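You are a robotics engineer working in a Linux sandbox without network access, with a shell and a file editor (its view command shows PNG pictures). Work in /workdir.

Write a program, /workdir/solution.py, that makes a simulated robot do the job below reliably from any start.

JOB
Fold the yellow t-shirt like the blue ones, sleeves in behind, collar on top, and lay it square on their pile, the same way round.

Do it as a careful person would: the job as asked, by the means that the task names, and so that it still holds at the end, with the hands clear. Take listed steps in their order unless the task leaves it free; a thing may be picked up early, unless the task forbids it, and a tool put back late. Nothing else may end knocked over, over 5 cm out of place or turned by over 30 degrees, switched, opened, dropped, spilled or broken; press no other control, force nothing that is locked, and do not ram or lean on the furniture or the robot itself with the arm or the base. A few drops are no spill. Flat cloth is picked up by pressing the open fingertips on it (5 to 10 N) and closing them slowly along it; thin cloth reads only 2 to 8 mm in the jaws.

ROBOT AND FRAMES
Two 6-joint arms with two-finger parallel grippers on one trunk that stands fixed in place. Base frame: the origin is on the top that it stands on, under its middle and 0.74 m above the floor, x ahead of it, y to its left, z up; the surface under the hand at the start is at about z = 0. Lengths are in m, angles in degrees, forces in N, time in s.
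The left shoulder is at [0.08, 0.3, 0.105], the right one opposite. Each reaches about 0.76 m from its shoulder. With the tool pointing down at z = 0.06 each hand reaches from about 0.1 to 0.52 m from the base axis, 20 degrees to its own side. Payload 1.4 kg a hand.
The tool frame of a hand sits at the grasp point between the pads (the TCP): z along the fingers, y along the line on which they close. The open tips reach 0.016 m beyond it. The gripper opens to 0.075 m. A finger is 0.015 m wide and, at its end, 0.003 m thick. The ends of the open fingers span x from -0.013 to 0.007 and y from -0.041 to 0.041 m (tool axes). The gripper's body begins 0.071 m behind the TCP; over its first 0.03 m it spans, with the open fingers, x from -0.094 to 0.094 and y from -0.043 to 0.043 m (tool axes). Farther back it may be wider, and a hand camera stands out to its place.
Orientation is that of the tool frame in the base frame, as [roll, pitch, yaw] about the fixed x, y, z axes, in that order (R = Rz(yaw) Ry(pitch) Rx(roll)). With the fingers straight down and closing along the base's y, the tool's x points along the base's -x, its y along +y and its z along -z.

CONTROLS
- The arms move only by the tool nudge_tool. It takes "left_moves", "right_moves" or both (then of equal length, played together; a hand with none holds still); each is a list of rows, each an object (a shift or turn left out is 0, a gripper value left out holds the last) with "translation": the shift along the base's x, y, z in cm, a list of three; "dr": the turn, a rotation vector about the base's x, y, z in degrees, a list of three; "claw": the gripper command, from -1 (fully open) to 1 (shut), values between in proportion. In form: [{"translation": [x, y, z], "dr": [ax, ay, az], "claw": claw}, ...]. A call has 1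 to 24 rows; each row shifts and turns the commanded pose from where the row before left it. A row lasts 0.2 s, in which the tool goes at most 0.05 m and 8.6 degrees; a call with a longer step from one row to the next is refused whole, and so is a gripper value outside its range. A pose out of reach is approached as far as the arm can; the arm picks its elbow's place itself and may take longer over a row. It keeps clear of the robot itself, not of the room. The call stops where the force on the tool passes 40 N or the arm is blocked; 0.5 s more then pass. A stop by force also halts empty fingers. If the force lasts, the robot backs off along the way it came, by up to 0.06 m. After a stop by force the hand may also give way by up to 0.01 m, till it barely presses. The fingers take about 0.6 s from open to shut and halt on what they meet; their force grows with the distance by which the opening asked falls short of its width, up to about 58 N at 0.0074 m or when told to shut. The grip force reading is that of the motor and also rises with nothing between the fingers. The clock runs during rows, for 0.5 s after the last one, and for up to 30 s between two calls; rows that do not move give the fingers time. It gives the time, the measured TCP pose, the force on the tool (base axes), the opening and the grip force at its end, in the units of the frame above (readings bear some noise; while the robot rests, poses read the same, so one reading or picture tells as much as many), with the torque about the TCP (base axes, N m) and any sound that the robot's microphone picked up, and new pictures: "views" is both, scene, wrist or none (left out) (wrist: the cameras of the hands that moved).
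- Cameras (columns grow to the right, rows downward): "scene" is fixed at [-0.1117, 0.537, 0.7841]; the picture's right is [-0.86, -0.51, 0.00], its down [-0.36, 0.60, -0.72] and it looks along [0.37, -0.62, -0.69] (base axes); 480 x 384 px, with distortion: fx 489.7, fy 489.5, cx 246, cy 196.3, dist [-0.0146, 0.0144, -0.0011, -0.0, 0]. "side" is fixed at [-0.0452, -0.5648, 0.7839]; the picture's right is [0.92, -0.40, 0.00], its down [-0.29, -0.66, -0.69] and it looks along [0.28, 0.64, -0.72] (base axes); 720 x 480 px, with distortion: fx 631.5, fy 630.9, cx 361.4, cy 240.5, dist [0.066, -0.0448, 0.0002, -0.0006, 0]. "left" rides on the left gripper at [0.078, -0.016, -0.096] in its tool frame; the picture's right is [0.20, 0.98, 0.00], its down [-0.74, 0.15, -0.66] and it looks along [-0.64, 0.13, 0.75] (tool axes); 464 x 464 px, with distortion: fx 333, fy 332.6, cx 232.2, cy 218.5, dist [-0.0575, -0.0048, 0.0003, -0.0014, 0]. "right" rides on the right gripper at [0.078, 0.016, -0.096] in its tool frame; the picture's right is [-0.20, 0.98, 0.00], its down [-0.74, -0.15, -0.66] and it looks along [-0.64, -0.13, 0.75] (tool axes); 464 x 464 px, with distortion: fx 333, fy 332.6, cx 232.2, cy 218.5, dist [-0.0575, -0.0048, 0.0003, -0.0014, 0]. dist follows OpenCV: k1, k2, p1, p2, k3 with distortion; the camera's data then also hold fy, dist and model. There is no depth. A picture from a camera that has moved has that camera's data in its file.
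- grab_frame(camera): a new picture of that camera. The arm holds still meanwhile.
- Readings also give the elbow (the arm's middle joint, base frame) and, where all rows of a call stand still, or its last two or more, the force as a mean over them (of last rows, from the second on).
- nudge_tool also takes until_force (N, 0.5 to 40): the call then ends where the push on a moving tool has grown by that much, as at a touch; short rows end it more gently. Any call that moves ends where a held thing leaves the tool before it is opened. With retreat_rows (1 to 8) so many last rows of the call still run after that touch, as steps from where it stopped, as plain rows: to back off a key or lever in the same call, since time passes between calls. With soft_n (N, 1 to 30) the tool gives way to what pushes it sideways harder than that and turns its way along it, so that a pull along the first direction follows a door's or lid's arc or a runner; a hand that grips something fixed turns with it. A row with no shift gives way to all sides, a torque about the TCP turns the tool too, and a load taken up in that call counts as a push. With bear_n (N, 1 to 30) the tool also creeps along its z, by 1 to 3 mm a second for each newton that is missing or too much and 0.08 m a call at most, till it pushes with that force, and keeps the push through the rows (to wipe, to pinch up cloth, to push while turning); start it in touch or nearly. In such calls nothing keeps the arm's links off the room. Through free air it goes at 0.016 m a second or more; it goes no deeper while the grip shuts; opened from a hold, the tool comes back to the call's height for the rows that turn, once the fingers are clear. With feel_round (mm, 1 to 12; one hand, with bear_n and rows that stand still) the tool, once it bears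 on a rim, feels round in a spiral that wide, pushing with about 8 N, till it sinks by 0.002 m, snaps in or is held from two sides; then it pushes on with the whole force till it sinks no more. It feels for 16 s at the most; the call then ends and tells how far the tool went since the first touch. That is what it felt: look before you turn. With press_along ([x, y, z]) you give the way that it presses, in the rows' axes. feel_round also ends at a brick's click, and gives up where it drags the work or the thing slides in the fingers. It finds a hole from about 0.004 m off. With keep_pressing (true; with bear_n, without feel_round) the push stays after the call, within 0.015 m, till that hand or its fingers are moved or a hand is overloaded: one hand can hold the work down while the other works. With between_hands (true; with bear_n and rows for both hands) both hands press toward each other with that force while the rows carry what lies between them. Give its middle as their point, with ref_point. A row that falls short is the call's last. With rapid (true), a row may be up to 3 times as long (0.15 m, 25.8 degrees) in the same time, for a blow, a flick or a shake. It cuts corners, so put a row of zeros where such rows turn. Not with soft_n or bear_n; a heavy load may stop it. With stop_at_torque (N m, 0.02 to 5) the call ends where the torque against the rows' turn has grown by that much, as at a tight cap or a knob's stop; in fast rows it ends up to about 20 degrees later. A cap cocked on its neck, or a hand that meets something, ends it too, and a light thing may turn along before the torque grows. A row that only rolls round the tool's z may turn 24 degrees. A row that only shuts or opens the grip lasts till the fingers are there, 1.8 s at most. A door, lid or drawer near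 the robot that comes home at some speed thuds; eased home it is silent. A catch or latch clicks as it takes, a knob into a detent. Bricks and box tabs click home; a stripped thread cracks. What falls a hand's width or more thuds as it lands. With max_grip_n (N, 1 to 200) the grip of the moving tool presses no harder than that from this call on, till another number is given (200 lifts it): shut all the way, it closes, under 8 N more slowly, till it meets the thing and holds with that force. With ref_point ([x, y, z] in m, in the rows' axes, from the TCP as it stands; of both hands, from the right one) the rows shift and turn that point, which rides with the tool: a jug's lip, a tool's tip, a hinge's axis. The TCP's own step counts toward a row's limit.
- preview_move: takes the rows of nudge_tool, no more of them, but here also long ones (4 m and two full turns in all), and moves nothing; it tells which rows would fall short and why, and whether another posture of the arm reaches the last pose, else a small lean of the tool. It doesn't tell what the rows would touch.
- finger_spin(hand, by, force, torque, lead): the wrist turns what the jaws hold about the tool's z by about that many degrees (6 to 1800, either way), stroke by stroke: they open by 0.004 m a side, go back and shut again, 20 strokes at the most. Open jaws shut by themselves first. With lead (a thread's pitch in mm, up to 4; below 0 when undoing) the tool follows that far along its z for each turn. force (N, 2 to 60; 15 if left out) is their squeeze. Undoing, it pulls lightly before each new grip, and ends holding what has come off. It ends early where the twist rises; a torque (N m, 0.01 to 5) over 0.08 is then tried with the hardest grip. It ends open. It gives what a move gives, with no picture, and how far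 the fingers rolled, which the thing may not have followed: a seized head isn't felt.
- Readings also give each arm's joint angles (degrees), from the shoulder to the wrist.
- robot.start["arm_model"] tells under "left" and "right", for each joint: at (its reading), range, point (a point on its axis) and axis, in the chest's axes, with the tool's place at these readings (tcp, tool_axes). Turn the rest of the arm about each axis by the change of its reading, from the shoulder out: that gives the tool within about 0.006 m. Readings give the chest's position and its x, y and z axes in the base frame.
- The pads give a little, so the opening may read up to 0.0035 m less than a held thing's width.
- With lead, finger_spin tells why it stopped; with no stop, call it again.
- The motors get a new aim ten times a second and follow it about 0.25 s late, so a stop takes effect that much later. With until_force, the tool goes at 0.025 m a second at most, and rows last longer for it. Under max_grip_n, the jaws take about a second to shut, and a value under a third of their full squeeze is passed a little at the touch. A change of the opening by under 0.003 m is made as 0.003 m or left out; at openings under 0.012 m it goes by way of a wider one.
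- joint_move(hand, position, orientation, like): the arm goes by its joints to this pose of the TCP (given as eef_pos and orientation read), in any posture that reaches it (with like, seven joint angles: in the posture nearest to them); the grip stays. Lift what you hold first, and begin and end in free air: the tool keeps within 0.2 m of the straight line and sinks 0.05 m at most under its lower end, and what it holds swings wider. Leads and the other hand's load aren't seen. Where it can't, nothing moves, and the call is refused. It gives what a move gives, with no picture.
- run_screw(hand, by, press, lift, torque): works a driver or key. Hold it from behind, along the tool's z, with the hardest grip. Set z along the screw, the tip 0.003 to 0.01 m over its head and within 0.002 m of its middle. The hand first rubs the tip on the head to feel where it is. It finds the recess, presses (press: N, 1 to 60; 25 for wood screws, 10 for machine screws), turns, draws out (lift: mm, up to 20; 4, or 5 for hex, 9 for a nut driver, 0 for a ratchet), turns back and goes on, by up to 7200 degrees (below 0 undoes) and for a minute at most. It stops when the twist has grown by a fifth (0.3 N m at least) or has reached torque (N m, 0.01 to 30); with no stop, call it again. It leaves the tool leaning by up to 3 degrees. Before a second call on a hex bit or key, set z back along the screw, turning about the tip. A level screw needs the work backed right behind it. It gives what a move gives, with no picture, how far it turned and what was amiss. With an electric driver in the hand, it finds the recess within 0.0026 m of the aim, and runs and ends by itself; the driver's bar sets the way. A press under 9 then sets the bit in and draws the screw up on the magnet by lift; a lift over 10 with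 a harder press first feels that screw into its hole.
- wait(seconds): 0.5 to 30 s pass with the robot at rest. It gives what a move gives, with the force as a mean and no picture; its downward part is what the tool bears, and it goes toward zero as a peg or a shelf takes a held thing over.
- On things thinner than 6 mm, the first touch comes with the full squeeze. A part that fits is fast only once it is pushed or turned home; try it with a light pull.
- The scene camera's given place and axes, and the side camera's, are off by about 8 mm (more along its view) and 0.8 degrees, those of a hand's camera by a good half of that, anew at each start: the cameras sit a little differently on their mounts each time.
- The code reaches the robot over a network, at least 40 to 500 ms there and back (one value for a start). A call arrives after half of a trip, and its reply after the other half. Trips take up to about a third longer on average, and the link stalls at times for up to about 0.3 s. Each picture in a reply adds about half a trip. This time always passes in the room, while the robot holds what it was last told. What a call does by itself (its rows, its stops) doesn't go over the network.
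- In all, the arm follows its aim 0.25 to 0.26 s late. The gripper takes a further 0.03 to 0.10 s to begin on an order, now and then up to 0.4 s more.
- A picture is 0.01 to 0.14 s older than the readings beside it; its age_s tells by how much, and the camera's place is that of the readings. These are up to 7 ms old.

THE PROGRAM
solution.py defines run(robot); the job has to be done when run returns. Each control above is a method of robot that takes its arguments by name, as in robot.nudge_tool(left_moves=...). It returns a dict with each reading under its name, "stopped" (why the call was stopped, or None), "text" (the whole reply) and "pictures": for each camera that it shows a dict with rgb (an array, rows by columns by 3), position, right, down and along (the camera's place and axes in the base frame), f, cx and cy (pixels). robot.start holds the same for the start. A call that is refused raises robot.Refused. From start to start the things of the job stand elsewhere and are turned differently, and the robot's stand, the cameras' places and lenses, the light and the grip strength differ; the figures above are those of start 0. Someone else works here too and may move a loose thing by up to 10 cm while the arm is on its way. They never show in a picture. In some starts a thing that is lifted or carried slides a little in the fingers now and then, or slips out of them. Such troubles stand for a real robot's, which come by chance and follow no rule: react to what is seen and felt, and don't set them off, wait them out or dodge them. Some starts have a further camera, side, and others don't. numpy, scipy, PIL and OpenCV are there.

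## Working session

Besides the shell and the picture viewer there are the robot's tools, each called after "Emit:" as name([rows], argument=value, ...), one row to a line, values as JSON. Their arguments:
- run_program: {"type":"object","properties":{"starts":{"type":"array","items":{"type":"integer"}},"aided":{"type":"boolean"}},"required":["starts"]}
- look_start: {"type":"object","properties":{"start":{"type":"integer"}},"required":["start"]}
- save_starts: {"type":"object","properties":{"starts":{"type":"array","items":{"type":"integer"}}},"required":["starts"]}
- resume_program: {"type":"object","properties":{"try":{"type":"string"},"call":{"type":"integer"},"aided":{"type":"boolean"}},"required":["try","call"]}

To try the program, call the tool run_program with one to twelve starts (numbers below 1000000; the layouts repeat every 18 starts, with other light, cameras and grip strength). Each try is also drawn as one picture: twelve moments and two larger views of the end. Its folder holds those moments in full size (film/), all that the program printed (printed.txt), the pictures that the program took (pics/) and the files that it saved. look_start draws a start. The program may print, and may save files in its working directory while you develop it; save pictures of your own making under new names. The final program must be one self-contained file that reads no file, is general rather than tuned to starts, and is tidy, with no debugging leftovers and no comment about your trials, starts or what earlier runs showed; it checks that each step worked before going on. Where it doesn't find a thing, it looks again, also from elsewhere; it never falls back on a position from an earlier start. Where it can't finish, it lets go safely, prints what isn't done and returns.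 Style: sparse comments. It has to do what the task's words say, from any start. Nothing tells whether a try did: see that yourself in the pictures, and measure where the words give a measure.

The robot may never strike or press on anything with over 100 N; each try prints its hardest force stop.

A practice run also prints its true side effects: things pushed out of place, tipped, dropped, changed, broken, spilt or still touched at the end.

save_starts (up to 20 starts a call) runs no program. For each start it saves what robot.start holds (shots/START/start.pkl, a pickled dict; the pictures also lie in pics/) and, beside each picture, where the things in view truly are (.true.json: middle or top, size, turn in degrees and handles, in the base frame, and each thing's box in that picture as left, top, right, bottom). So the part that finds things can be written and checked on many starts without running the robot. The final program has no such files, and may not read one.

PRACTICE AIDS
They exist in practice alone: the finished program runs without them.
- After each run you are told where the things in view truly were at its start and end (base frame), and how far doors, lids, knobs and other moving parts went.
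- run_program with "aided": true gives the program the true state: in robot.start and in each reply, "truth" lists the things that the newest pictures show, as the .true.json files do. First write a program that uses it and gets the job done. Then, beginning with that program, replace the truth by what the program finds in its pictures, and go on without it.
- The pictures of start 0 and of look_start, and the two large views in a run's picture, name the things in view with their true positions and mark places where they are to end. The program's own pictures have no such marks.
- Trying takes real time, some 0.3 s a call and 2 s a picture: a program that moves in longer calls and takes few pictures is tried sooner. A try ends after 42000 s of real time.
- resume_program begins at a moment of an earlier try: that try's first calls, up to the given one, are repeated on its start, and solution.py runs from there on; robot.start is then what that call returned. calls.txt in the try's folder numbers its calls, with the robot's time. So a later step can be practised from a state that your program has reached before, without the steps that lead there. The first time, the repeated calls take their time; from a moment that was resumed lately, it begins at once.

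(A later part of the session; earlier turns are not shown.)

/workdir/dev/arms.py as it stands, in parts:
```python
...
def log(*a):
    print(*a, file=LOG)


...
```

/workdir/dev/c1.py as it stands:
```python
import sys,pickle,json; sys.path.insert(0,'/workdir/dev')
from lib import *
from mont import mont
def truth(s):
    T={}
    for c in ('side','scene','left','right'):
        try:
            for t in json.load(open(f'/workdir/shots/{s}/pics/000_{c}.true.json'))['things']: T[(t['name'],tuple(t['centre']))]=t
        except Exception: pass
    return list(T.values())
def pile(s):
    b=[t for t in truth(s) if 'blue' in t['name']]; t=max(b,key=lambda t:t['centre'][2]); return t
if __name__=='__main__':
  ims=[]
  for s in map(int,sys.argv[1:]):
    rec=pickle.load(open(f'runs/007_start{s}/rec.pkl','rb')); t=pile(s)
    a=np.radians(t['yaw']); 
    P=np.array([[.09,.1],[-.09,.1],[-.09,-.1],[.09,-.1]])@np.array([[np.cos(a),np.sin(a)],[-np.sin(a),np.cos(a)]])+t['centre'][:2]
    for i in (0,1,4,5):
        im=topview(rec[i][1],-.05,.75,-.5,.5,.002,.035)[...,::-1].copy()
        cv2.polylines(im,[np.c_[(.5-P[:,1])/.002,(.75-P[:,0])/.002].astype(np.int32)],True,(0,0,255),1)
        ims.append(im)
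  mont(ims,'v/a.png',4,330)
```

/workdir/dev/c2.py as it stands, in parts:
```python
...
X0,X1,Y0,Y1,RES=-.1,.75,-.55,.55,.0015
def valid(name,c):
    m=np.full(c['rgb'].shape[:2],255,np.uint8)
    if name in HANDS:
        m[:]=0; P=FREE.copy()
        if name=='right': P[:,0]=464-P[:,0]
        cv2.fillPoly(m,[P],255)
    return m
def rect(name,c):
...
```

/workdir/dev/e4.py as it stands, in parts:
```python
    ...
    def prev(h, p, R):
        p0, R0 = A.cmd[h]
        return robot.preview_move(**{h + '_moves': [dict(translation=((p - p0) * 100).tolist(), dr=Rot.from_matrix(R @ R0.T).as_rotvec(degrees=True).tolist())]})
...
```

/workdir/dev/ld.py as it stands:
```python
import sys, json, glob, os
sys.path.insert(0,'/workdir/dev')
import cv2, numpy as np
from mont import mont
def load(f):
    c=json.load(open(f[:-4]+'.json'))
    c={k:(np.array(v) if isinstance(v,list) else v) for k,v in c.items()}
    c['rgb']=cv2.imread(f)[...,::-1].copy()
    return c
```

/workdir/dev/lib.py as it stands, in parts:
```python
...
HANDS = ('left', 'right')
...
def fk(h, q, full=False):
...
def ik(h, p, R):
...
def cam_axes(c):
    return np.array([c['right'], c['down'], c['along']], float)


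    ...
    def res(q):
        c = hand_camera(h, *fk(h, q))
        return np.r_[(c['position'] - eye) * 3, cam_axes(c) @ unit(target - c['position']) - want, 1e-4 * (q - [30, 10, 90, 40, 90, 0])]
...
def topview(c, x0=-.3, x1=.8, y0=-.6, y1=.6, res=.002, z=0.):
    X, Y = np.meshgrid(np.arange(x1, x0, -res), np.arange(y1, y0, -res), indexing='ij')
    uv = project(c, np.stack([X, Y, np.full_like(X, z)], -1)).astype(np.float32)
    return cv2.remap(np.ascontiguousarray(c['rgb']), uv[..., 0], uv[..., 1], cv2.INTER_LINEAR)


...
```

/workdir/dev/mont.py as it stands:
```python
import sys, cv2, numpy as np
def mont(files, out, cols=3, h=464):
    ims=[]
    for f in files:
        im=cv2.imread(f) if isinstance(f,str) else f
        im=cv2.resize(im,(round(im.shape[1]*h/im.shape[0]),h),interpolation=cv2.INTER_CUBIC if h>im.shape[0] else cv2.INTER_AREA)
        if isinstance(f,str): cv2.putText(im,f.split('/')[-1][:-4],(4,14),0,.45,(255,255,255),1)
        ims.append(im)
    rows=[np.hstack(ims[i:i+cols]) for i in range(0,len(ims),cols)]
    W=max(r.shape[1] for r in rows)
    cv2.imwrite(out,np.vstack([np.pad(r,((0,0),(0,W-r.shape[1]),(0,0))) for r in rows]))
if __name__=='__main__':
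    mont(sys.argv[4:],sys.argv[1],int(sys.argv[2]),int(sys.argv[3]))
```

View /workdir/v/a.png

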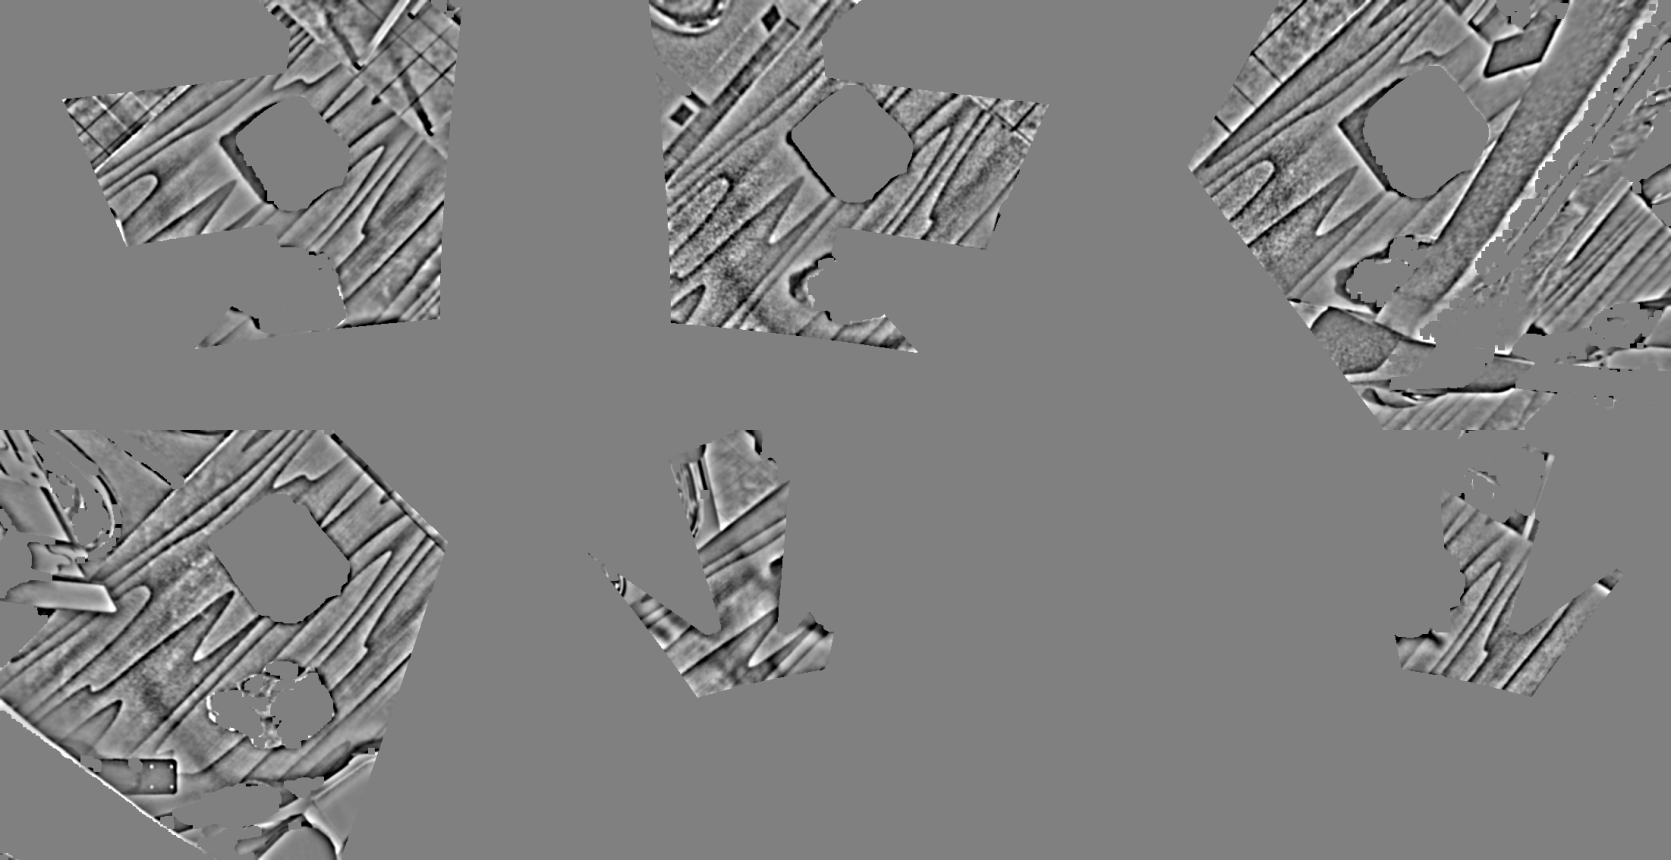

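```bash
cd /workdir; cat > dev/c3.py <<'E'
import sys,pickle,json; sys.path.insert(0,'/workdir/dev')
from lib import *
from c2 import *
from ld import load
sift=cv2.SIFT_create(contrastThreshold=.03,edgeThreshold=25)
def feats(name,c):
    im,m,hp=rect(name,c)
    k,d=sift.detectAndCompute(np.clip(128+50*hp,0,255).astype(np.uint8),cv2.erode(m,np.ones((7,7),np.uint8)))
    P=np.array([[X1-p.pt[1]*RES,Y1-p.pt[0]*RES] for p in k]).reshape(-1,2)
    return P,d,np.array([p.angle for p in k]),np.array([p.size for p in k])
def match(a,b):
    if len(a[0])<5 or len(b[0])<5: return 0,0
    D=np.linalg.norm(a[1][:,None]-b[1][None],axis=-1) if 0 else np.sqrt(np.maximum((a[1]**2).sum(1)[:,None]+(b[1]**2).sum(1)-2*a[1]@b[1].T,0))
    ok=(np.linalg.norm(a[0][:,None]-b[0],axis=-1)<.11)&(abs((a[2][:,None]-b[2]+180)%360-180)<25)&(abs(np.log(a[3][:,None]/b[3]))<.4)
    D[~ok]=1e3
    j=D.argmin(1); i=np.nonzero((D.argmin(0)[j]==np.arange(len(j)))&(D.min(1)<300))[0]
    if len(i)<6: return len(i),0
    H,m=cv2.findHomography(a[0][i],b[0][j[i]],cv2.RANSAC,.004)
    return len(i),0 if m is None else int(m.sum())
for s in map(int,sys.argv[1:]):
    rec=pickle.load(open(f'runs/007_start{s}/rec.pkl','rb'))
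    t=time.time(); F=[feats(r[0],r[1]) for r in rec]; print(s,time.time()-t,[len(f[0]) for f in F])
    for i in (0,1,2,3): print(' '.join('%3d/%3d'%match(F[i],F[j])[::-1] if i!=j else '   -   ' for j in range(len(rec))))
E
python3 dev/c3.py 0 3 9 13
```

```text
0 2.335975170135498 [1698, 2120, 1791, 2678, 2061, 2327, 655, 884, 1626, 2096, 262, 403, 266, 280, 253, 415]
   -     62/232 130/251  21/185 208/441  43/241  34/ 92  19/110 441/646  57/228  14/ 46  45/102  31/ 43   7/ 28  16/ 45  17/ 57
 76/232    -     31/168  49/201  48/208  80/302  12/ 52  33/135  68/252 204/463  15/ 42  31/103   7/ 26   8/ 17  21/ 49  13/ 65
137/251  33/168    -     13/ 90 143/278  37/175  20/ 72  22/ 74 118/232  32/165  11/ 36  47/ 76  13/ 23   5/ 11  16/ 43   5/ 19
 20/185  44/201  10/ 90    -     14/171  31/196   6/ 18  43/148  17/178  36/191   5/ 11  14/ 84   5/ 13  18/ 35   0/  5  13/ 68
3 2.1258745193481445 [1145, 1917, 2425, 1826, 1228, 2488, 728, 777, 1177, 1936, 304, 337, 240, 367, 265, 335]
   -     60/191  44/188  92/226 167/335  47/182  26/ 78  20/ 72 495/632  53/181  11/ 34  45/ 89  47/ 75  13/ 41  11/ 38  29/ 80
 64/191    -     26/210  69/262  48/176  69/306   9/ 60  20/ 64  56/200 218/491  12/ 55  35/ 78  24/ 59   8/ 32   7/ 42  20/ 66
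 46/188  34/210    -     39/225  62/227  25/251  32/ 90   7/ 50  43/206  33/205  13/ 54   8/ 42   8/ 29   7/ 27  18/ 49   9/ 52
 95/226  71/262  45/225    -     66/217  56/281  23/ 94  24/ 66  96/255  71/269   9/ 53  39/ 83  28/ 64  19/ 49  11/ 39  40/ 88
9 2.122636079788208 [1650, 1578, 3117, 3051, 2001, 1980, 850, 584, 1770, 1619, 620, 163, 228, 252, 438, 237]
   -     51/197  43/234  83/237 126/296  53/218  25/107  19/ 67 269/483  42/199  12/ 70  18/ 47   7/ 24  10/ 48   7/ 31  20/ 54
 52/197    -     56/215  45/176  37/187  68/265  22/103  20/ 58  40/199 224/429  11/ 62   9/ 25   6/ 24  10/ 37   8/ 49  13/ 41
 34/234  51/215    -     75/300  32/225  56/255  31/126  37/110  21/212  44/192   8/ 53  19/ 42   8/ 19  16/ 35  11/ 45  29/ 77
 84/237  44/176  67/300    -     35/171  32/186  10/ 61   6/  7  84/214  46/180   8/ 59  11/ 26   6/ 24   8/ 45   5/ 12   0/  2
13 1.9574449062347412 [1443, 1288, 2711, 1606, 1703, 1320, 857, 613, 1465, 1300, 315, 291, 54, 146, 478, 555]
   -     99/267  44/178  21/128  97/344  84/280  80/141  12/ 77 297/537  85/269  40/ 60  21/ 94   6/ 12   9/ 30  69/116  23/101
 85/267    -     43/184 128/212  43/244 212/446  73/148  51/ 94  99/295 495/692  64/ 96  49/108   8/ 15   7/ 27  90/147 105/155
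 40/178  36/184    -     11/ 64  18/144  33/183  33/115   9/ 27  35/159  49/179  14/ 65   5/ 16   6/ 12   5/ 11  31/110   8/ 32
 20/128 119/212  10/ 64    -     16/127  97/175   7/ 28  85/115  23/148 104/187   0/  2  48/ 86   0/  0  19/ 33  10/ 31  79/119
```

```bash
cd /workdir; cat > dev/c4.py <<'E'
import sys,pickle,json; sys.path.insert(0,'/workdir/dev')
from lib import *
from c2 import *
from ld import load
sift=cv2.SIFT_create(contrastThreshold=.03,edgeThreshold=25)
def feats(name,c):
    im,m,hp=rect(name,c)
    k,d=sift.detectAndCompute(np.clip(128+50*hp,0,255).astype(np.uint8),cv2.erode(m,np.ones((7,7),np.uint8)))
    P=np.array([[X1-p.pt[1]*RES,Y1-p.pt[0]*RES] for p in k]).reshape(-1,2)
    return P,d,np.array([p.angle for p in k]),np.array([p.size for p in k])
def match(a,b):
    if len(a[0])<5 or len(b[0])<5: return
    D=np.sqrt(np.maximum((a[1]**2).sum(1)[:,None]+(b[1]**2).sum(1)-2*a[1]@b[1].T,0))
    ok=(np.linalg.norm(a[0][:,None]-b[0],axis=-1)<.11)&(abs((a[2][:,None]-b[2]+180)%360-180)<25)&(abs(np.log(a[3][:,None]/b[3]))<.4)
    D[~ok]=1e3
    j=D.argmin(1); i=np.nonzero((D.argmin(0)[j]==np.arange(len(j)))&(D.min(1)<300))[0]
    if len(i)<15: return
    H,m=cv2.findHomography(a[0][i],b[0][j[i]],cv2.RANSAC,.004,maxIters=5000)
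    if m is None or m.sum()<max(15,.12*len(i)): return
    i=i[m.ravel()>0]; i=i[np.linspace(0,len(i)-1,min(len(i),60)).astype(int)]
    return a[0][i],b[0][j[i]]
def rays(c,P,z=0):
    X=(np.c_[P,np.full(len(P),z)]-c['position'])@np.linalg.inv(cam_axes(c)); return X/np.linalg.norm(X,axis=1)[:,None]
out={}
for s in [0,1,2,3,6,9,10,13,14,16]:
    rec=pickle.load(open(f'runs/007_start{s}/rec.pkl','rb'))
    F=[feats(r[0],r[1]) for r in rec]; M=[]
    for i in range(len(rec)):
        for j in range(i):
            m=match(F[i],F[j])
            if m is not None: M.append((i,j,rays(rec[i][1],m[0]),rays(rec[j][1],m[1])))
    B=[]
    for i,r in enumerate(rec):
        c=r[1]; im=topview(c,X0,X1,Y0,Y1,RES,.03).astype(float); v=topview(dict(c,rgb=valid(r[0],c)),X0,X1,Y0,Y1,RES,.03)>250
        m=((im[...,2]>im[...,0]*1.1)&(im[...,2]>45)&v).astype(np.uint8); m=cv2.morphologyEx(m,cv2.MORPH_OPEN,np.ones((5,5),np.uint8))
        n,lab,st,ce=cv2.connectedComponentsWithStats(m)
        if n>1 and r[0] in HANDS:
            k=1+st[1:,4].argmax()
            if st[k,4]*RES**2>.028 and v[cv2.dilate((lab==k).astype(np.uint8),np.ones((5,5),np.uint8))>0].all():
                B.append((i,rays(c,np.array([[X1-ce[k][1]*RES,Y1-ce[k][0]*RES]]),.03)))
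    out[s]=([(r[0],{k:v for k,v in r[1].items() if k!='rgb'},r[2]) for r in rec],M,B,pile(s))
    print(s,len(M),[b[0] for b in B])
pickle.dump(out,open('/tmp/ba.pkl','wb'))
E
python3 dev/c4.py
cat > dev/c5.py <<'E'
import sys,pickle,json; sys.path.insert(0,'/workdir/dev')
from lib import *
from scipy.optimize import least_squares
np.set_printoptions(suppress=True,linewidth=170,precision=1)
D=pickle.load(open('/tmp/ba.pkl','rb')); res={}
for s,(rec,M,B,pile) in D.items():
    n=len(rec)
    def cams(x):
        o=[]
        for (name,c,st),v in zip(rec,x.reshape(n,6)):
            if name in HANDS:
                p=st[name][0][0]; R=Rot.from_rotvec(v[3:]*np.radians(4)).as_matrix()
                o.append((p+v[:3]*.008+R@(c['position']-p),cam_axes(c)@R.T))
            else:
                R=Rot.from_rotvec(v[3:]*np.radians(.7)).as_matrix(); o.append((c['position']+v[:3]*.008,cam_axes(c)@R.T))
        return o
    def hit(c,r,z=0):
        d=r@c[1]; return (c[0]+d*((z-c[0][2])/d[:,2:]))[:,:2]
    def f(x,soft=True):
        C=cams(x); e=np.concatenate([(hit(C[i],a)-hit(C[j],b)) for i,j,a,b in M])/.002
        nn=np.linalg.norm(e,axis=1)[:,None]+1e-9
        e=e/nn*np.sqrt(2*np.log1p(nn**2/2))
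        return np.r_[x,e.ravel(),np.ravel([(hit(C[i],r,.03)[0]-pile['centre'][:2])/.004 for i,r in B])]
    x=np.zeros(6*n)
    def f0(x):
        C=cams(x); e=np.concatenate([(hit(C[i],a)-hit(C[j],b)) for i,j,a,b in M])/.01
        return np.r_[x,e.ravel()]
    x=least_squares(f0,x,loss='soft_l1',max_nfev=8).x
    r=least_squares(f,x,max_nfev=15); X=r.x.reshape(n,6); res[s]=(X,np.sqrt(np.diag(np.linalg.inv(r.jac.T@r.jac))).reshape(n,6))
    if s in(0,3,13):
      print('start',s,'rms',np.sqrt(np.mean(r.fun**2)).round(2))
      for h in HANDS:
        for (name,c,st),v,sd in zip(rec,X,res[s][1]):
            if name==h: R=st[h][0][1]; print(h[0],st[h][1].round(),'dp',v[:3]*8,'w',v[3:]*4,'tool',R.T@v[3:]*4,'sd %.1f %.1f'%(sd[:3].max()*8,sd[3:].max()*4))
pickle.dump(res,open('/tmp/ba2.pkl','wb'))
E
python3 dev/c5.py
```

```text
0 61 [1, 9]
1 67 [4]
2 57 [0, 1, 5, 8, 9]
3 70 []
6 66 []
9 54 [5]
10 54 [5]
13 73 [5]
14 76 []
16 54 [1, 5]
start 0 rms 0.79
l [  8. -26.  83.  82.  50. 107.] dp [-5.1  1.1 -1.7] w [-1.1 -3.3 -1.5] tool [1.7 2.  2.7] sd 2.1 0.3
l [-12. -13.  81.  82.  39. 112.] dp [-3.1 -1.4 -2.6] w [-0.2 -3.3 -1.6] tool [0.6 1.9 3.1] sd 2.2 0.3
l [ -0. -35.  94.  81.  74.  20.] dp [-4.1  1.3 -8.3] w [ 0.1 -4.  -2.3] tool [ 2.5 -2.7  2.8] sd 3.3 0.4
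l [  8. -27.  83.  82.  50. 107.] dp [-5.1  1.  -0.9] w [-1.  -3.4 -1.4] tool [1.8 1.9 2.8] sd 2.1 0.3
l [26.  9. 94. 76. 90. 27.] dp [-4.3 -1.5 -4.8] w [-2.1 -2.5 -1.7] tool [ 2.1 -2.5  1.7] sd 3.5 0.6
l [ 48.  -0. 111.  70.  90. -21.] dp [-4.3 -6.7 -5. ] w [-1.6 -1.5 -0.6] tool [-0.9 -2.   0.6] sd 2.7 0.4
l [24. 32. 60. 81. 90. -0.] dp [ 6.8 -9.1  4.6] w [-1.1  3.  -0.1] tool [ 2.2  2.3 -0.1] sd 2.8 0.7
r [  9. -27.  83.  82.  50. 108.] dp [  4.1   4.5 -20.5] w [-1.6  1.2  0.1] tool [ 1.4 -1.5  0.1] sd 2.0 0.3
r [-11. -14.  82.  82.  39. 112.] dp [ -0.7   7.7 -20.1] w [-0.7  1.2  0.6] tool [ 1.2 -1.   0.2] sd 2.2 0.3
r [ -0. -35.  94.  81.  75.  20.] dp [  3.4   2.5 -10.1] w [-1.7  2.1  0.1] tool [ 1.9  1.7 -0.6] sd 2.3 0.3
r [  8. -27.  84.  82.  50. 107.] dp [  4.2   4.6 -20.2] w [-1.7  1.1  0.2] tool [ 1.4 -1.5 -0. ] sd 2.0 0.3
r [26.  9. 95. 76. 89. 26.] dp [ 5.7 -3.2 -5.3] w [-1.4  1.8  0.8] tool [ 1.4  1.8 -0.8] sd 2.0 0.3
r [ 49.  -0. 110.  70.  90. -20.] dp [18.5 -0.9 -5.1] w [-0.3  6.4  2.5] tool [-5.9  2.6 -2.5] sd 3.9 1.8
r [24. 33. 60. 81. 90. -1.] dp [ 1.6  1.3 -7.5] w [-2.1  1.   1.4] tool [ 1.3  1.8 -1.5] sd 2.4 0.7
start 3 rms 0.78
l [  8. -27.  83.  82.  50. 107.] dp [-3.7 -2.6 -9.7] w [-0.2 -4.2  0.6] tool [3.4 0.2 2.5] sd 2.3 0.3
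l [-12. -13.  82.  81.  38. 112.] dp [-10.2  -6.1 -12.9] w [ 1.5 -3.8  0.1] tool [2.4 0.2 3.3] sd 2.5 0.3
l [ -0. -34.  95.  80.  74.  20.] dp [  2.5  -2.1 -13.6] w [ 0.2 -5.8 -0.2] tool [ 1.9 -5.1  1.8] sd 2.8 0.3
l [  8. -27.  83.  83.  50. 107.] dp [-6.1 -2.  -8.8] w [-0.2 -4.6  0.6] tool [3.7 0.3 2.8] sd 2.3 0.3
l [26.  9. 95. 76. 89. 26.] dp [ 0. -0. -0.] w [-0. -0. -0.] tool [ 0. -0.  0.] sd 8.0 4.0
l [ 49.  -0. 110.  70.  90. -21.] dp [  2.6 -16.6  -5.3] w [-3.  -3.5 -0.2] tool [-2.2 -4.1  0.2] sd 2.4 0.3
l [24. 33. 60. 81. 90. -0.] dp [ -5.1 -15.4  -4.1] w [-0.4 -4.6 -0.2] tool [-1.5 -4.3  0.4] sd 3.0 0.4
r [  9. -27.  82.  82.  50. 107.] dp [-5.7  4.8 -7.2] w [ 2.9 -1.5 -3.2] tool [-4.   1.   1.9] sd 2.3 0.3
r [-12. -13.  82.  82.  39. 112.] dp [-7.5  2.6 -6.8] w [ 1.3 -1.2 -2.7] tool [-2.8  1.1  1.2] sd 2.4 0.3
r [ -0. -34.  94.  80.  74.  21.] dp [ 6.7 -2.  -2.6] w [ 4.9 -3.5 -2.2] tool [-3.9 -3.5  3.7] sd 2.9 0.3
r [  8. -27.  83.  82.  50. 107.] dp [-8.8  2.5 -6.7] w [ 3.1 -2.2 -3.2] tool [-4.5  1.2  1.6] sd 2.3 0.3
r [26.  9. 95. 76. 90. 26.] dp [-0.1 11.3 -8.7] w [ 2.6 -4.1 -5.3] tool [-2.6 -4.2  5.2] sd 2.2 0.3
r [ 49.  -0. 111.  70.  90. -20.] dp [-2.1 16.1 -8.9] w [ 3.7 -2.  -5.7] tool [ 0.5 -4.2  5.7] sd 2.3 0.4
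r [24. 32. 60. 81. 90. -0.] dp [-2.9  4.8 -8.7] w [ 4.9 -3.1 -4.4] tool [-2.6 -4.9  4.7] sd 2.4 0.3
start 13 rms 0.67
l [  9. -27.  82.  82.  51. 107.] dp [  4.2   8.  -22. ] w [2.5 2.6 1.7] tool [-1.5 -3.2 -1.7] sd 2.2 0.3
l [-12. -14.  82.  83.  38. 111.] dp [ -1.3   3.5 -19. ] w [1.3 3.7 0.8] tool [-1.4 -2.8 -2.4] sd 2.4 0.3
l [ -1. -34.  94.  81.  74.  20.] dp [-0.6 -0.3 -5. ] w [2.5 3.2 2.5] tool [-4.3  1.5 -1.2] sd 2.4 0.3
l [  9. -27.  83.  82.  51. 108.] dp [  4.8   7.  -21.3] w [2.7 2.8 1.7] tool [-1.6 -3.5 -1.8] sd 2.1 0.3
l [26.  9. 95. 76. 89. 26.] dp [6.8 2.1 5.5] w [4.7 0.8 0.3] tool [-4.7  0.8 -0.3] sd 2.0 0.3
l [ 48.   0. 111.  70.  90. -21.] dp [ 0. -0.  0.] w [-0.  0. -0.] tool [ 0. -0.  0.] sd 8.0 4.0
l [24. 32. 61. 80. 90. -0.] dp [ 2.4 -2.1  4. ] w [4.9 0.6 0.4] tool [-4.2  2.6  0.1] sd 2.1 0.3
r [  8. -27.  83.  82.  50. 107.] dp [ -0.2   4.3 -15.8] w [-2.6 -2.9  0.3] tool [-1.1 -1.8 -3.3] sd 2.2 0.3
r [-12. -13.  81.  82.  38. 112.] dp [ -4.9   7.2 -16.7] w [-3.1 -2.1  1. ] tool [-0.6 -1.6 -3.5] sd 2.4 0.3
r [ -1. -35.  94.  81.  74.  20.] dp [ 1.1  1.4 -9.7] w [-3.2 -1.9  0.7] tool [ 1.4 -1.8 -3. ] sd 2.6 0.3
r [  8. -27.  83.  82.  50. 107.] dp [ -1.9   4.  -15.8] w [-2.7 -3.1  0.3] tool [-1.2 -1.9 -3.5] sd 2.2 0.3
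r [26.  9. 95. 76. 90. 26.] dp [ 1.1  2.5 -7.4] w [-1.9 -2.1  2.7] tool [ 1.9 -2.1 -2.8] sd 2.2 0.3
r [ 49.  -1. 111.  70.  90. -21.] dp [ 4.3  2.3 -3.8] w [ 0.5 -2.1  3.4] tool [ 1.9 -1.2 -3.3] sd 3.0 1.2
r [24. 32. 60. 81. 90. -0.] dp [-2.1  5.5 -4.7] w [-2.1 -1.9  3. ] tool [ 2.4 -0.8 -3.3] sd 2.2 0.3
```

```bash
cd /workdir; cat > dev/c6.py <<'E'
import sys,pickle,json; sys.path.insert(0,'/workdir/dev')
from lib import *
from scipy.optimize import least_squares
np.set_printoptions(suppress=True,linewidth=190,precision=1)
D=pickle.load(open('/tmp/ba.pkl','rb')); res={}
def jac(h,q):
    p,R,J=fk(h,q,True); A=[];V=[]
    for j in range(6):
        d=np.zeros(6); d[j]=.01; p2,R2=fk(h,q+d); A.append(Rot.from_matrix(R2@R.T).as_rotvec()/np.radians(.01)); V.append((p2-p)/np.radians(.01))
    A=np.array(A);V=np.array(V)
    sh,el,wr,w=J; com=w+R@[.03,0,.04]
    g=np.array([0,0,-9.8]); tau=np.zeros(6)
    for m,c,upto in ((1.2,(sh+el)/2,2),(1.,(el+wr)/2,3),(.4,(wr+w)/2,4),(.9,com,6)):
        for j in range(upto): tau[j]+=m*g@(V[j]+np.cross(A[j],c-p))
    return A,V,tau
PV=float(sys.argv[1]) if len(sys.argv)>1 else .3
for s,(rec,M,B,pile) in D.items():
    n=len(rec); J=[jac(nm,st[nm][1]) if nm in HANDS else None for nm,c,st in rec]
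    if s==0:
        for j in J[::2]:
            if j: print('tau',j[2])
    def cams(x):
        o=[]; off=x[:12].reshape(2,6)*2.5; mt=x[12:24].reshape(2,6); comp=x[24:30]*[1,.3,.3,1,1,3]; base=x[30:36].reshape(2,3)*.003
        for (name,c,st),v,j in zip(rec,x[36:].reshape(n,6),J):
            if name in HANDS:
                k=HANDS.index(name); p,T=st[name][0]; dq=np.radians(off[k]+comp*j[2]+v*PV)
                R=Rot.from_rotvec(dq@j[0]).as_matrix(); 
                o.append((p+base[k]+dq@j[1]+R@(c['position']-p+T@mt[k,:3]*.003),cam_axes(c)@(R@Rot.from_rotvec(T@mt[k,3:]*np.radians(.3)).as_matrix()).T))
            else:
                R=Rot.from_rotvec(v[3:]*np.radians(.5)).as_matrix(); o.append((c['position']+v[:3]*.006,cam_axes(c)@R.T))
        return o
    def hit(c,r,z=0):
        d=r@c[1]; return (c[0]+d*((z-c[0][2])/d[:,2:]))[:,:2]
    def f(x,sg):
        C=cams(x); e=np.concatenate([(hit(C[i],a)-hit(C[j],b)) for i,j,a,b in M])/sg
        nn=np.linalg.norm(e,axis=1)[:,None]+1e-9
        e=e/nn*np.sqrt(2*np.log1p(nn**2/2))
        return np.r_[x,e.ravel()]
    x=np.zeros(36+6*n)
    x=least_squares(f,x,args=(.02,),max_nfev=5).x
    r=least_squares(f,x,args=(.002,),max_nfev=8); x=r.x; C=cams(x)
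    print(s,'rms %.2f'%np.sqrt(np.mean(r.fun**2)),'L',x[:6]*2.5,'R',x[6:12]*2.5,'comp',(x[24:30]*[1,.3,.3,1,1,3]*10),'base',x[30:36]*3,'mt %.1f'%np.sqrt(np.mean(x[12:24]**2)),'pv',np.sqrt(np.mean(x[36:].reshape(n,6)[[0,1,4,5,6,7,8,9,10,11,12,13,14,15]]**2,0)),'pile',[((hit(C[i],r,.03)[0]-pile['centre'][:2])*1000).round().tolist() for i,r in B[:2]])
E
python3 dev/c6.py
```

```text
tau [ 0.   0.3  3.7  0.7  0.3 -0.1]
tau [ 0.   2.4  4.1  0.5  0.4 -0.1]
tau [ 0.  -0.6  3.7  0.5  0.1 -0.1]
tau [ 0.   0.3  3.7  0.7  0.3 -0.1]
tau [-0.   5.4  4.2 -0.2  0.1 -0. ]
tau [ 0.   4.1  4.2 -0.3 -0.1 -0. ]
tau [-0.   8.3  4.2 -0.1 -0.   0. ]
0 rms 0.79 L [ 0.8 -1.5  1.4 -2.6 -0.3 -0.3] R [-0.4 -0.   0.6  1.7  0.7 -1.7] comp [-0.   0.1  0.2 -3.1 -3.9 10.1] base [-4.9 -0.9 -3.2  2.9  4.7 -3.9] mt 0.8 pv [0.4 0.5 0.4 0.4 0.3 0.4] pile [[-6.0, -3.0], [-6.0, -3.0]]
1 rms 0.71 L [ 0.6 -1.   1.4  1.   2.2 -2.5] R [ 0.1 -1.   0.8 -0.8 -0.3 -0.5] comp [-0.   0.2 -0.8 -3.9  1.6  2. ] base [ 2.5 -4.9 -3.7 -7.1  2.5 -2.8] mt 0.5 pv [0.2 0.3 0.4 0.4 0.4 0.3] pile [[-10.0, 6.0]]
2 rms 0.76 L [-0.6 -1.6  1.6  0.6 -1.1 -0.3] R [ 0.1 -1.1  0.6  1.2  2.   1.7] comp [ -0.    0.5  -0.2  -1.8 -13.6   0.4] base [ 0.6 -2.6 -4.1 -0.3  4.6 -4. ] mt 1.1 pv [0.5 0.5 0.4 0.3 0.5 0.3] pile [[-9.0, 6.0], [-9.0, -1.0]]
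3 rms 0.80 L [ 1.  -1.2  0.7 -3.3  1.   0.8] R [-0.4 -0.1  0.1 -3.9 -1.   4.4] comp [  0.   -0.4  -1.1 -10.6   6.2   0.8] base [-1.7 -0.3 -6.6 -8.2 -0.5 -7.9] mt 0.7 pv [0.5 0.7 0.7 0.4 0.6 0.4] pile []
6 rms 0.78 L [ 0.5 -1.1  1.3 -0.9 -0.1 -0.9] R [-0.  -0.6  0.7 -1.9  0.1 -6. ] comp [ 0.  -0.2  1.6  3.   2.4 -5.2] base [ 1.4 -2.1 -1.6 -4.9  2.5 -5.4] mt 1.0 pv [0.3 0.5 0.5 0.2 0.4 0.4] pile []
9 rms 0.81 L [-0.   0.   1.5 -2.2 -0.   3.5] R [ 0.8 -0.8  0.2 -1.3  3.6 -1.6] comp [ -0.   -0.4   0.   -6.    2.8 -13.5] base [-0.6 -4.5 -1.5 -1.4  2.6 -3. ] mt 0.6 pv [0.4 0.3 0.3 0.3 0.5 0.4] pile [[4.0, 2.0]]
10 rms 0.84 L [ 1.6 -1.   2.5  1.5  3.7 -2.1] R [ 0.  -2.4  1.8  0.2  0.9  2.1] comp [ 0.   1.   0.9  0.6 -3.7 19.5] base [ 0.1 -4.8 -1.3 -0.2  5.8 -7. ] mt 0.6 pv [0.3 0.5 0.4 0.5 0.6 0.5] pile [[-16.0, -14.0]]
13 rms 0.67 L [ 0.3 -0.7  0.5  3.3  3.5  0.9] R [ 1.3 -1.2  2.2 -1.3  2.6 -2.2] comp [ 0.  -0.2 -1.3 -4.5 -6.9 -6.2] base [ 1.1 -5.8 -4.9 -3.6  4.6 -5.4] mt 1.1 pv [0.2 0.3 0.6 0.4 0.5 0.3] pile [[-14.0, -12.0]]
14 rms 0.64 L [ 1.3 -0.7  0.6  1.3  3.9  2.2] R [-0.1 -0.5  0.8  1.3  1.6  2.1] comp [-0.  -0.1 -0.6 -0.2 -3.1 -0.8] base [ 3.  -5.1 -3.7  0.6  1.  -4.4] mt 0.8 pv [0.5 0.3 0.5 0.3 0.5 0.4] pile []
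16 rms 0.72 L [ 0.8 -0.7  1.6  1.7  2.4  0.8] R [ 0.9 -0.4 -0.  -0.6  1.  -0.3] comp [ 0.  -0.3  1.  -2.9 -0.2 11.5] base [ 3.6 -3.2  0.8 -5.5  3.1 -4.2] mt 0.7 pv [0.4 0.5 0.4 0.4 0.4 0.3] pile [[-18.0, -7.0], [-16.0, -9.0]]
```

```bash
cd /workdir; python3 - <<'E'
s=open('dev/c6.py').read()
s=s.replace("e=np.concatenate([(hit(C[i],a)-hit(C[j],b)) for i,j,a,b in M])/sg","e=np.concatenate([rp(C[i],C[j],a,b) if rec[i][1]['position'][2]<rec[j][1]['position'][2] else rp(C[j],C[i],b,a) for i,j,a,b in M])/sg")
s=s.replace("    def f(x,sg):","""    def rp(ci,cj,a,b):
        P=hit(ci,a); X=(np.c_[P,np.zeros(len(P))]-cj[0])@np.linalg.inv(cj[1]); return (X[:,:2]/X[:,2:]-b[:,:2]/b[:,2:])*.6
    def f(x,sg):""")
s=s.replace("    if s==0:","    if s==-1:")
open('dev/c6.py','w').write(s)
E
python3 dev/c6.py
```

```text
0 rms 0.72 L [ 0.6 -0.8  0.4 -2.3 -0.4 -0.5] R [-0.6  0.7 -0.4  2.1  0.7 -1.9] comp [-0.   0.4 -0.5 -0.2 -6.3  5.7] base [-3.8  2.4 -1.   4.1  1.3 -1.1] mt 0.7 pv [0.5 0.5 0.4 0.4 0.3 0.4] pile [[-0.0, -3.0], [0.0, -3.0]]
1 rms 0.65 L [ 0.5  0.2  0.1  1.3  2.3 -2.6] R [-0.1  0.  -0.4 -0.5 -0.4 -0.7] comp [-0.   0.4 -1.8  0.1 -0.   0.2] base [ 3.2 -1.  -0.7 -5.9 -1.2  0.2] mt 0.7 pv [0.3 0.3 0.3 0.4 0.4 0.3] pile [[-0.0, 5.0]]
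2 rms 0.71 L [-0.7 -1.3  0.7  1.1 -1.2 -0.6] R [-0.1 -0.9  0.4  1.2  1.9  1.5] comp [  0.    1.1  -0.7   1.6 -15.1  -6.5] base [ 0.5 -0.7 -2.5 -0.9  1.2 -0.8] mt 1.2 pv [0.5 0.5 0.3 0.3 0.4 0.3] pile [[-5.0, 4.0], [-5.0, -3.0]]
3 rms 0.71 L [ 0.8 -0.8 -0.2 -3.1  0.9  0.7] R [-1.   0.3 -0.7 -3.7 -1.1  3.9] comp [ 0.   0.4 -1.4 -3.8  5.9 -4.2] base [-0.7  3.4 -2.4 -7.1 -3.1 -2.4] mt 0.8 pv [0.5 0.6 0.3 0.3 0.5 0.5] pile []
6 rms 0.71 L [ 0.3 -0.3  0.1 -0.2 -0.2 -1.1] R [-0.1  0.1  0.2 -1.8  0.1 -6. ] comp [-0.   0.5  0.2  4.8  1.4 -2.8] base [ 2.4  0.7  0.9 -2.9 -0.3 -1.3] mt 1.0 pv [0.3 0.4 0.2 0.2 0.4 0.4] pile []
9 rms 0.70 L [-0.6  0.8  0.2 -1.1 -0.2  3. ] R [ 0.6 -0.5 -0.3 -0.9  3.5 -1.7] comp [  0.    0.2  -1.3  -4.5   0.9 -20.7] base [-1.  -2.2 -0.4 -1.6  1.8 -0.9] mt 0.7 pv [0.4 0.2 0.2 0.3 0.4 0.4] pile [[7.0, 2.0]]
10 rms 0.76 L [ 1.   0.   1.   2.4  3.5 -2.5] R [-0.  -1.8  1.   0.6  0.9  1.9] comp [-0.   1.4 -0.3  2.6 -5.6 12.4] base [ 0.8 -2.2 -0.2  1.   3.9 -4.8] mt 0.6 pv [0.4 0.4 0.2 0.3 0.6 0.5] pile [[-10.0, -9.0]]
13 rms 0.65 L [ 0.2 -0.  -0.1  3.2  3.5  0.8] R [ 1.3 -0.8  1.6 -1.3  2.6 -2.1] comp [ 0.   0.4 -1.7 -1.1 -8.4 -6.7] base [ 1.6 -2.5 -0.9 -2.2  1.5 -1.1] mt 1.1 pv [0.3 0.3 0.4 0.5 0.5 0.3] pile [[-10.0, -7.0]]
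14 rms 0.58 L [ 1.3 -0.6  0.4  1.1  3.9  2.2] R [-0.1 -0.2  0.2  1.3  1.5  2.1] comp [ 0.   0.5 -0.4  2.9 -2.  -2.3] base [ 2.3 -2.  -0.2 -0.7 -1.5 -0.8] mt 0.7 pv [0.5 0.3 0.3 0.4 0.5 0.3] pile []
16 rms 0.66 L [ 0.6 -0.   0.6  2.1  2.3  0.7] R [ 0.8  0.2 -0.9 -0.3  0.9 -0.5] comp [ 0.   0.1  0.6 -0.3 -1.4  9.6] base [ 4.4 -0.3  2.7 -4.3  0.1 -1.3] mt 0.7 pv [0.4 0.5 0.3 0.3 0.3 0.3] pile [[-11.0, -3.0], [-9.0, -5.0]]
```

```bash
cd /workdir; cat > dev/c7.py <<'E'
import sys,pickle,json; sys.path.insert(0,'/workdir/dev')
from lib import *
from scipy.optimize import least_squares
np.set_printoptions(suppress=True,linewidth=190,precision=1)
D=pickle.load(open('/tmp/ba.pkl','rb')); res={}
src=open('/workdir/dev/c6.py').read(); exec(src[src.index('def jac'):src.index('PV=')])
def solve(s,SB,SM,lever,SO=(.7,.7,.7,2.2,2.2,2.4),PV=.15,show=False):
    rec,M,B,pile=D[s]; M=[(i,j,a[::3],b[::3]) for i,j,a,b in M]
    n=len(rec); J=[jac(nm,st[nm][1]) if nm in HANDS else None for nm,c,st in rec]
    def cams(x):
        o=[]; off=x[:12].reshape(2,6)*SO; mt=x[12:24].reshape(2,6); comp=x[24:30]*[0,.05,.08,.3,.5,1]+[0,.05,-.05,0,-.3,0]; base=x[30:36].reshape(2,3)*SB
        for (name,c,st),v,j in zip(rec,x[36:].reshape(n,6),J):
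            if name in HANDS:
                k=HANDS.index(name); p,T=st[name][0]; dq=np.radians(off[k]+comp*j[2]+v*PV)
                R=Rot.from_rotvec(dq@j[0]).as_matrix(); 
                o.append((p+base[k]+(dq-np.radians(off[k])*(1-np.array(lever)))@j[1]+R@(c['position']-p+T@mt[k,:3]*SM),cam_axes(c)@(R@Rot.from_rotvec(T@mt[k,3:]*np.radians(.3)).as_matrix()).T))
            else:
                R=Rot.from_rotvec(v[3:]*np.radians(.5)).as_matrix(); o.append((c['position']+v[:3]*.006,cam_axes(c)@R.T))
        return o
    def hit(c,r,z=0):
        d=r@c[1]; return (c[0]+d*((z-c[0][2])/d[:,2:]))[:,:2]
    def rp(ci,cj,a,b):
        P=hit(ci,a); X=(np.c_[P,np.zeros(len(P))]-cj[0])@np.linalg.inv(cj[1]); return (X[:,:2]/X[:,2:]-b[:,:2]/b[:,2:])*.6
    def f(x,sg):
        C=cams(x); e=np.concatenate([rp(C[i],C[j],a,b) if rec[i][1]['position'][2]<rec[j][1]['position'][2] else rp(C[j],C[i],b,a) for i,j,a,b in M])/sg
        nn=np.linalg.norm(e,axis=1)[:,None]+1e-9
        e=e/nn*np.sqrt(2*np.log1p(nn**2/2))
        return np.r_[x,e.ravel()]
    x=np.zeros(36+6*n)
    x=least_squares(f,x,args=(.02,),max_nfev=3).x
    r=least_squares(f,x,args=(.0015,),max_nfev=5); x=r.x; C=cams(x)
    ev=r.cost+.5*np.linalg.slogdet(r.jac.T@r.jac)[1]
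    pe=[(hit(C[i],r,.03)[0]-pile['centre'][:2])*1000 for i,r in B[:1]]
    if show: print(s,'L',x[:6]*SO,'R',x[6:12]*SO,'base',x[30:36]*SB*1000,'mt',x[12:15]*SM*1000,x[18:21]*SM*1000,pe)
    return ev,pe
for name,a in dict(plain=(.001,.003,[1]*6),base=(.008,.003,[1]*6),tool=(.001,.008,[1]*6),tcp=(.002,.003,[1,1,1,0,0,0]),half=(.002,.003,[1,1,1,.5,.5,.5])).items():
    o=[solve(s,*a,show=name=='base') for s in (0,1,2,3,9,10,13,16)]
    print(name,np.array([e for e,_ in o]),sum(e for e,_ in o).round(),np.array([p for _,q in o for p in q]).round().tolist())
E
time python3 dev/c7.py
```

```text
plain [682.7 697.4 636.  825.9 607.3 667.7 828.6 593. ] 5539.0 [[-0.0, -7.0], [2.0, 10.0], [-6.0, 3.0], [7.0, 0.0], [-10.0, -7.0], [-12.0, -4.0], [-12.0, -1.0]]
0 L [ 0.2 -0.4 -0.2 -2.1 -0.2 -0.5] R [-0.1  0.  -0.   2.2  0.6 -1.5] base [-8.9  6.6 -1.1  7.7  5.1 -4.6] mt [ 2.8 -1.3 -0.8] [-4.2 -1.7 -0. ] [array([-1.7,  3. ])]
1 L [ 0.4 -0.3  0.   1.5  2.3 -2.7] R [-0.5 -0.1 -0.3 -0.9 -0.5 -0.9] base [  2.2  -4.6  -2.1 -11.1  -1.7   1.3] mt [ 2.1 -2.4 -0.5] [ 4.  -0.8 -1.9] [array([-3.6,  1.5])]
2 L [-0.2 -0.6 -0.1  1.4 -1.2 -0.2] R [-0.1 -0.7  0.   1.5  1.7  1.7] base [-0.3  2.6 -4.3 -2.1  3.7 -4.2] mt [-1.2  5.9 -1.1] [ 8.5  0.  -1.6] [array([-8.3,  5.4])]
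3 L [ 0.6 -0.6 -0.5 -3.2  0.9  0.5] R [-0.4 -0.2 -0.3 -4.  -0.7  4.5] base [ -9.3   2.4  -2.5 -15.2  -4.5  -1.1] mt [ 1.6  0.1 -3.1] [ 3.  -2.5 -0.9] []
9 L [-0.7  0.1  0.1 -1.  -0.2  3.2] R [ 0.5 -0.6 -0.2 -1.2  3.7 -1.7] base [-1.9 -5.7 -2.9 -6.1  2.  -0.1] mt [ 2.6 -0.5  0.4] [ 5.   2.2 -3.4] [array([ 2.4, -0.3])]
10 L [ 0.3 -0.2  0.2  4.   2.9 -3.1] R [ 0.1 -1.2 -0.2  1.4  0.9  2. ] base [  6.8  -1.6  -5.2   1.4   5.8 -10.6] mt [ 3.7 -1.5  0.6] [ 1.7 -1.8 -2.1] [array([-9.7, -6.3])]
13 L [ 0.3 -0.  -0.1  3.   3.2  0.7] R [ 0.9 -0.3  0.5 -0.9  2.4 -2.3] base [ 4.5 -4.8 -1.1 -5.5 -0.2 -1.6] mt [-5.  -2.3 -9.1] [-0.1  0.9 -0.6] [array([-10.8,  -9.3])]
16 L [ 0.5 -0.3  0.5  2.8  2.   0.3] R [ 0.4  0.  -0.4 -0.4  0.9 -0.6] base [ 6.1 -2.3 -1.1 -7.  -0.7 -2.2] mt [ 1.7 -3.5  1.5] [ 4.6  5.2 -2.3] [array([-11.7,  -6.4])]
base [676.4 695.6 639.1 820.4 609.2 662.3 829.4 591.5] 5524.0 [[-2.0, 3.0], [-4.0, 1.0], [-8.0, 5.0], [2.0, -0.0], [-10.0, -6.0], [-11.0, -9.0], [-12.0, -6.0]]
tool [684.8 698.6 634.1 828.  606.6 669.5 827.6 593.9] 5543.0 [[-0.0, -6.0], [2.0, 8.0], [-6.0, 3.0], [7.0, -2.0], [-9.0, -9.0], [-12.0, -3.0], [-12.0, -1.0]]
tcp [692.1 713.4 645.7 852.2 615.3 685.6 859.3 603.7] 5667.0 [[-2.0, -5.0], [0.0, 8.0], [-5.0, 2.0], [2.0, 3.0], [-7.0, -9.0], [-13.0, -4.0], [-12.0, -2.0]]
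half [683.4 703.5 640.3 831.7 609.3 674.6 838.4 597.1] 5578.0 [[-1.0, -5.0], [1.0, 8.0], [-5.0, 3.0], [5.0, 2.0], [-8.0, -8.0], [-12.0, -5.0], [-11.0, -2.0]]
real	1m18.846s
user	1m49.639s
sys	0m0.473s
```

```bash
cd /workdir
python3 - <<'E'
import pickle,collections,re,glob
C=collections.Counter(); ex={}
for f in glob.glob('/workdir/runs/007_*/prev.pkl'):
    for x in pickle.load(open(f,'rb')):
        k=re.sub(r'-?[\d.]+','#',x[3]); C[k]+=1; ex[k]=x[3]
for k,n in C.most_common(14): print(n,ex[k][:420].replace('\n',' | '))
E
```

```text
638 every row is in reach
114 left hand would fall short: row 1 (row 1: the arm would meet the other arm; short by 0.354 m and 19.0 degrees; no clear posture reaches the last pose from here; it does with the tool turned by [-25.0, -16.0, 3.0] degrees about the base axes)
63 left hand would fall short: row 1 (row 1: the arm would meet the other arm; short by 0.244 m and 47.0 degrees; no clear posture reaches the last pose from here)
43 left hand would fall short: row 1 (row 1: the arm would meet the robot's body; short by 0.013 m and 5.0 degrees; no clear posture reaches the last pose from here; it does with the tool turned by [-5.0, 13.0, -6.0] degrees about the base axes)
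37 left hand would fall short: row 1 (row 1: the arm would meet the other arm; short by 0.353 m and 142.0 degrees; another posture of the arm reaches the last pose)
20 left hand would fall short: row 1 (row 1: joint 6 at its end (1 is at the shoulder); short by 0.122 m and 78.0 degrees; another posture of the arm reaches the last pose)
15 left hand would fall short: row 1 (row 1: the arm would meet the robot's body; short by 0.143 m and 35.0 degrees; no clear posture reaches the last pose from here)
5 left hand would fall short: row 1 (row 1: joint 6 at its end (1 is at the shoulder); short by 0.183 m and 77.0 degrees; no clear posture reaches the last pose from here)
4 left hand would fall short: row 1 (row 1: the arm would meet the robot's body; short by 0.044 m and 20.0 degrees; another posture of the arm reaches the last pose)
3 left hand would fall short: row 1 (row 1: joint 6 at its end (1 is at the shoulder); short by 0.238 m and 92.0 degrees; no clear posture reaches the last pose from here; it does with the tool turned by [14.0, -4.0, 3.0] degrees about the base axes)
```

```bash
cd /workdir; cat > dev/c8.py <<'E'
import sys,pickle,glob; sys.path.insert(0,'/workdir/dev')
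from lib import *
from scipy.optimize import minimize
np.set_printoptions(suppress=True,linewidth=190,precision=3)
rows=[]
for f in glob.glob('/workdir/runs/007_*/prev.pkl'):
    for l,r,g,t in pickle.load(open(f,'rb')):
        if 'every' in t: y=0
        elif 'no clear' in t and 'other arm' in t: y=1
        elif 'no clear' in t and 'body' in t: y=2
        else: continue
        rows.append((fk('left',ik('left',*g),True),fk('right',ik('right',*r),True),y))
Y=np.array([r[2] for r in rows])
def pack(k): return [np.array([r[k][i] for r in rows]) for i in range(3)]
L,Rr=pack(0),pack(1)
def balls(a,x):
    p,R,J=a; loc=np.array([[0,0,-.005],[-.01,0,-.045],[-.044,x[0],-.09],[-.044,-x[0],-.09],[-.044,0,-.125],[x[1],0,x[2]],[x[3],0,-.09]])
    P=np.concatenate([p[:,None]+np.einsum('nij,kj->nki',R,loc),J[:,3:4],J[:,2:3],np.stack([J[:,1]+(J[:,2]-J[:,1])*t for t in (0,.25,.5,.75)],1)],1)
    return P,np.r_[x[4],x[5],x[6],x[6],x[7],x[8],x[9],x[10],x[11],[x[12]]*4]
def gaps(x):
    A,r=balls(L,x); B,_=balls(Rr,x)
    g1=(np.linalg.norm(A[:,:,None]-B[:,None],axis=-1)-r[:,None]-r).min((1,2))
    pole=(np.linalg.norm(A[...,:2],axis=-1)-r-x[13]).min(1)
    own=np.stack([L[2][:,0]+(L[2][:,1]-L[2][:,0])*t for t in (-.25,0,.25,.5,.75)],1)
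    oth=np.stack([Rr[2][:,0]+(Rr[2][:,1]-Rr[2][:,0])*t for t in (-.25,0,.25,.5,.75)],1)
    g1=np.minimum(g1,(np.linalg.norm(A[:,:,None]-oth[:,None],axis=-1)-r[:,None]-x[14]).min((1,2)))
    g2=np.minimum(pole,(np.linalg.norm(A[:,:7,None]-own[:,None],axis=-1)-r[:7,None]-x[14]).min((1,2)))
    return g1,g2
x0=np.array([.06,.08,-.1,-.06,.04,.045,.035,.045,.03,.03,.045,.045,.04,.03,.05])
def loss(x):
    g=np.minimum(*gaps(x)); return np.logaddexp(0,np.where(Y>0,g,-g)/.004).clip(0,12).sum()+(((x-x0)/.02)**2).sum()/2
x=minimize(loss,x0,method='Powell',options=dict(maxfev=3000)).x
for v in (x0,x):
    g1,g2=gaps(v); g=np.minimum(g1,g2); print(v,'\n false alarm',((Y==0)&(g<0)).sum(),'missed',((Y>0)&(g>0)).sum(),'of',(Y>0).sum(),np.sort(g[(Y>0)&(g>0)])[::-1][:25],Y[(Y>0)&(g>0)], np.sort(g[Y==0])[:5])
E
python3 dev/c8.py
```

```text
[ 0.06   0.08  -0.1   -0.06   0.04   0.045  0.035  0.045  0.03   0.03   0.045  0.045  0.04   0.03   0.05 ] 
 false alarm 110 missed 11 of 235 [0.064 0.035 0.028 0.024 0.02  0.019 0.019 0.006 0.006 0.005 0.003] [1 2 1 1 1 2 1 1 1 1 1] [-0.061 -0.059 -0.056 -0.053 -0.052]
[ 0.009  0.063 -0.121 -0.071  0.031  0.039  0.027  0.028  0.027  0.039  0.071  0.042  0.039 -0.001  0.047] 
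 false alarm 27 missed 26 of 235 [0.037 0.035 0.032 0.026 0.02  0.018 0.017 0.016 0.015 0.013 0.01  0.01  0.007 0.007 0.006 0.005 0.005 0.004 0.004 0.003 0.003 0.002 0.001 0.001 0.   ] [2 1 1 2 2 1 2 1 1 2 1 1 1 2 2 2 1 1 1 1 1 2 2 1 1 2] [-0.054 -0.029 -0.027 -0.024 -0.021]
```

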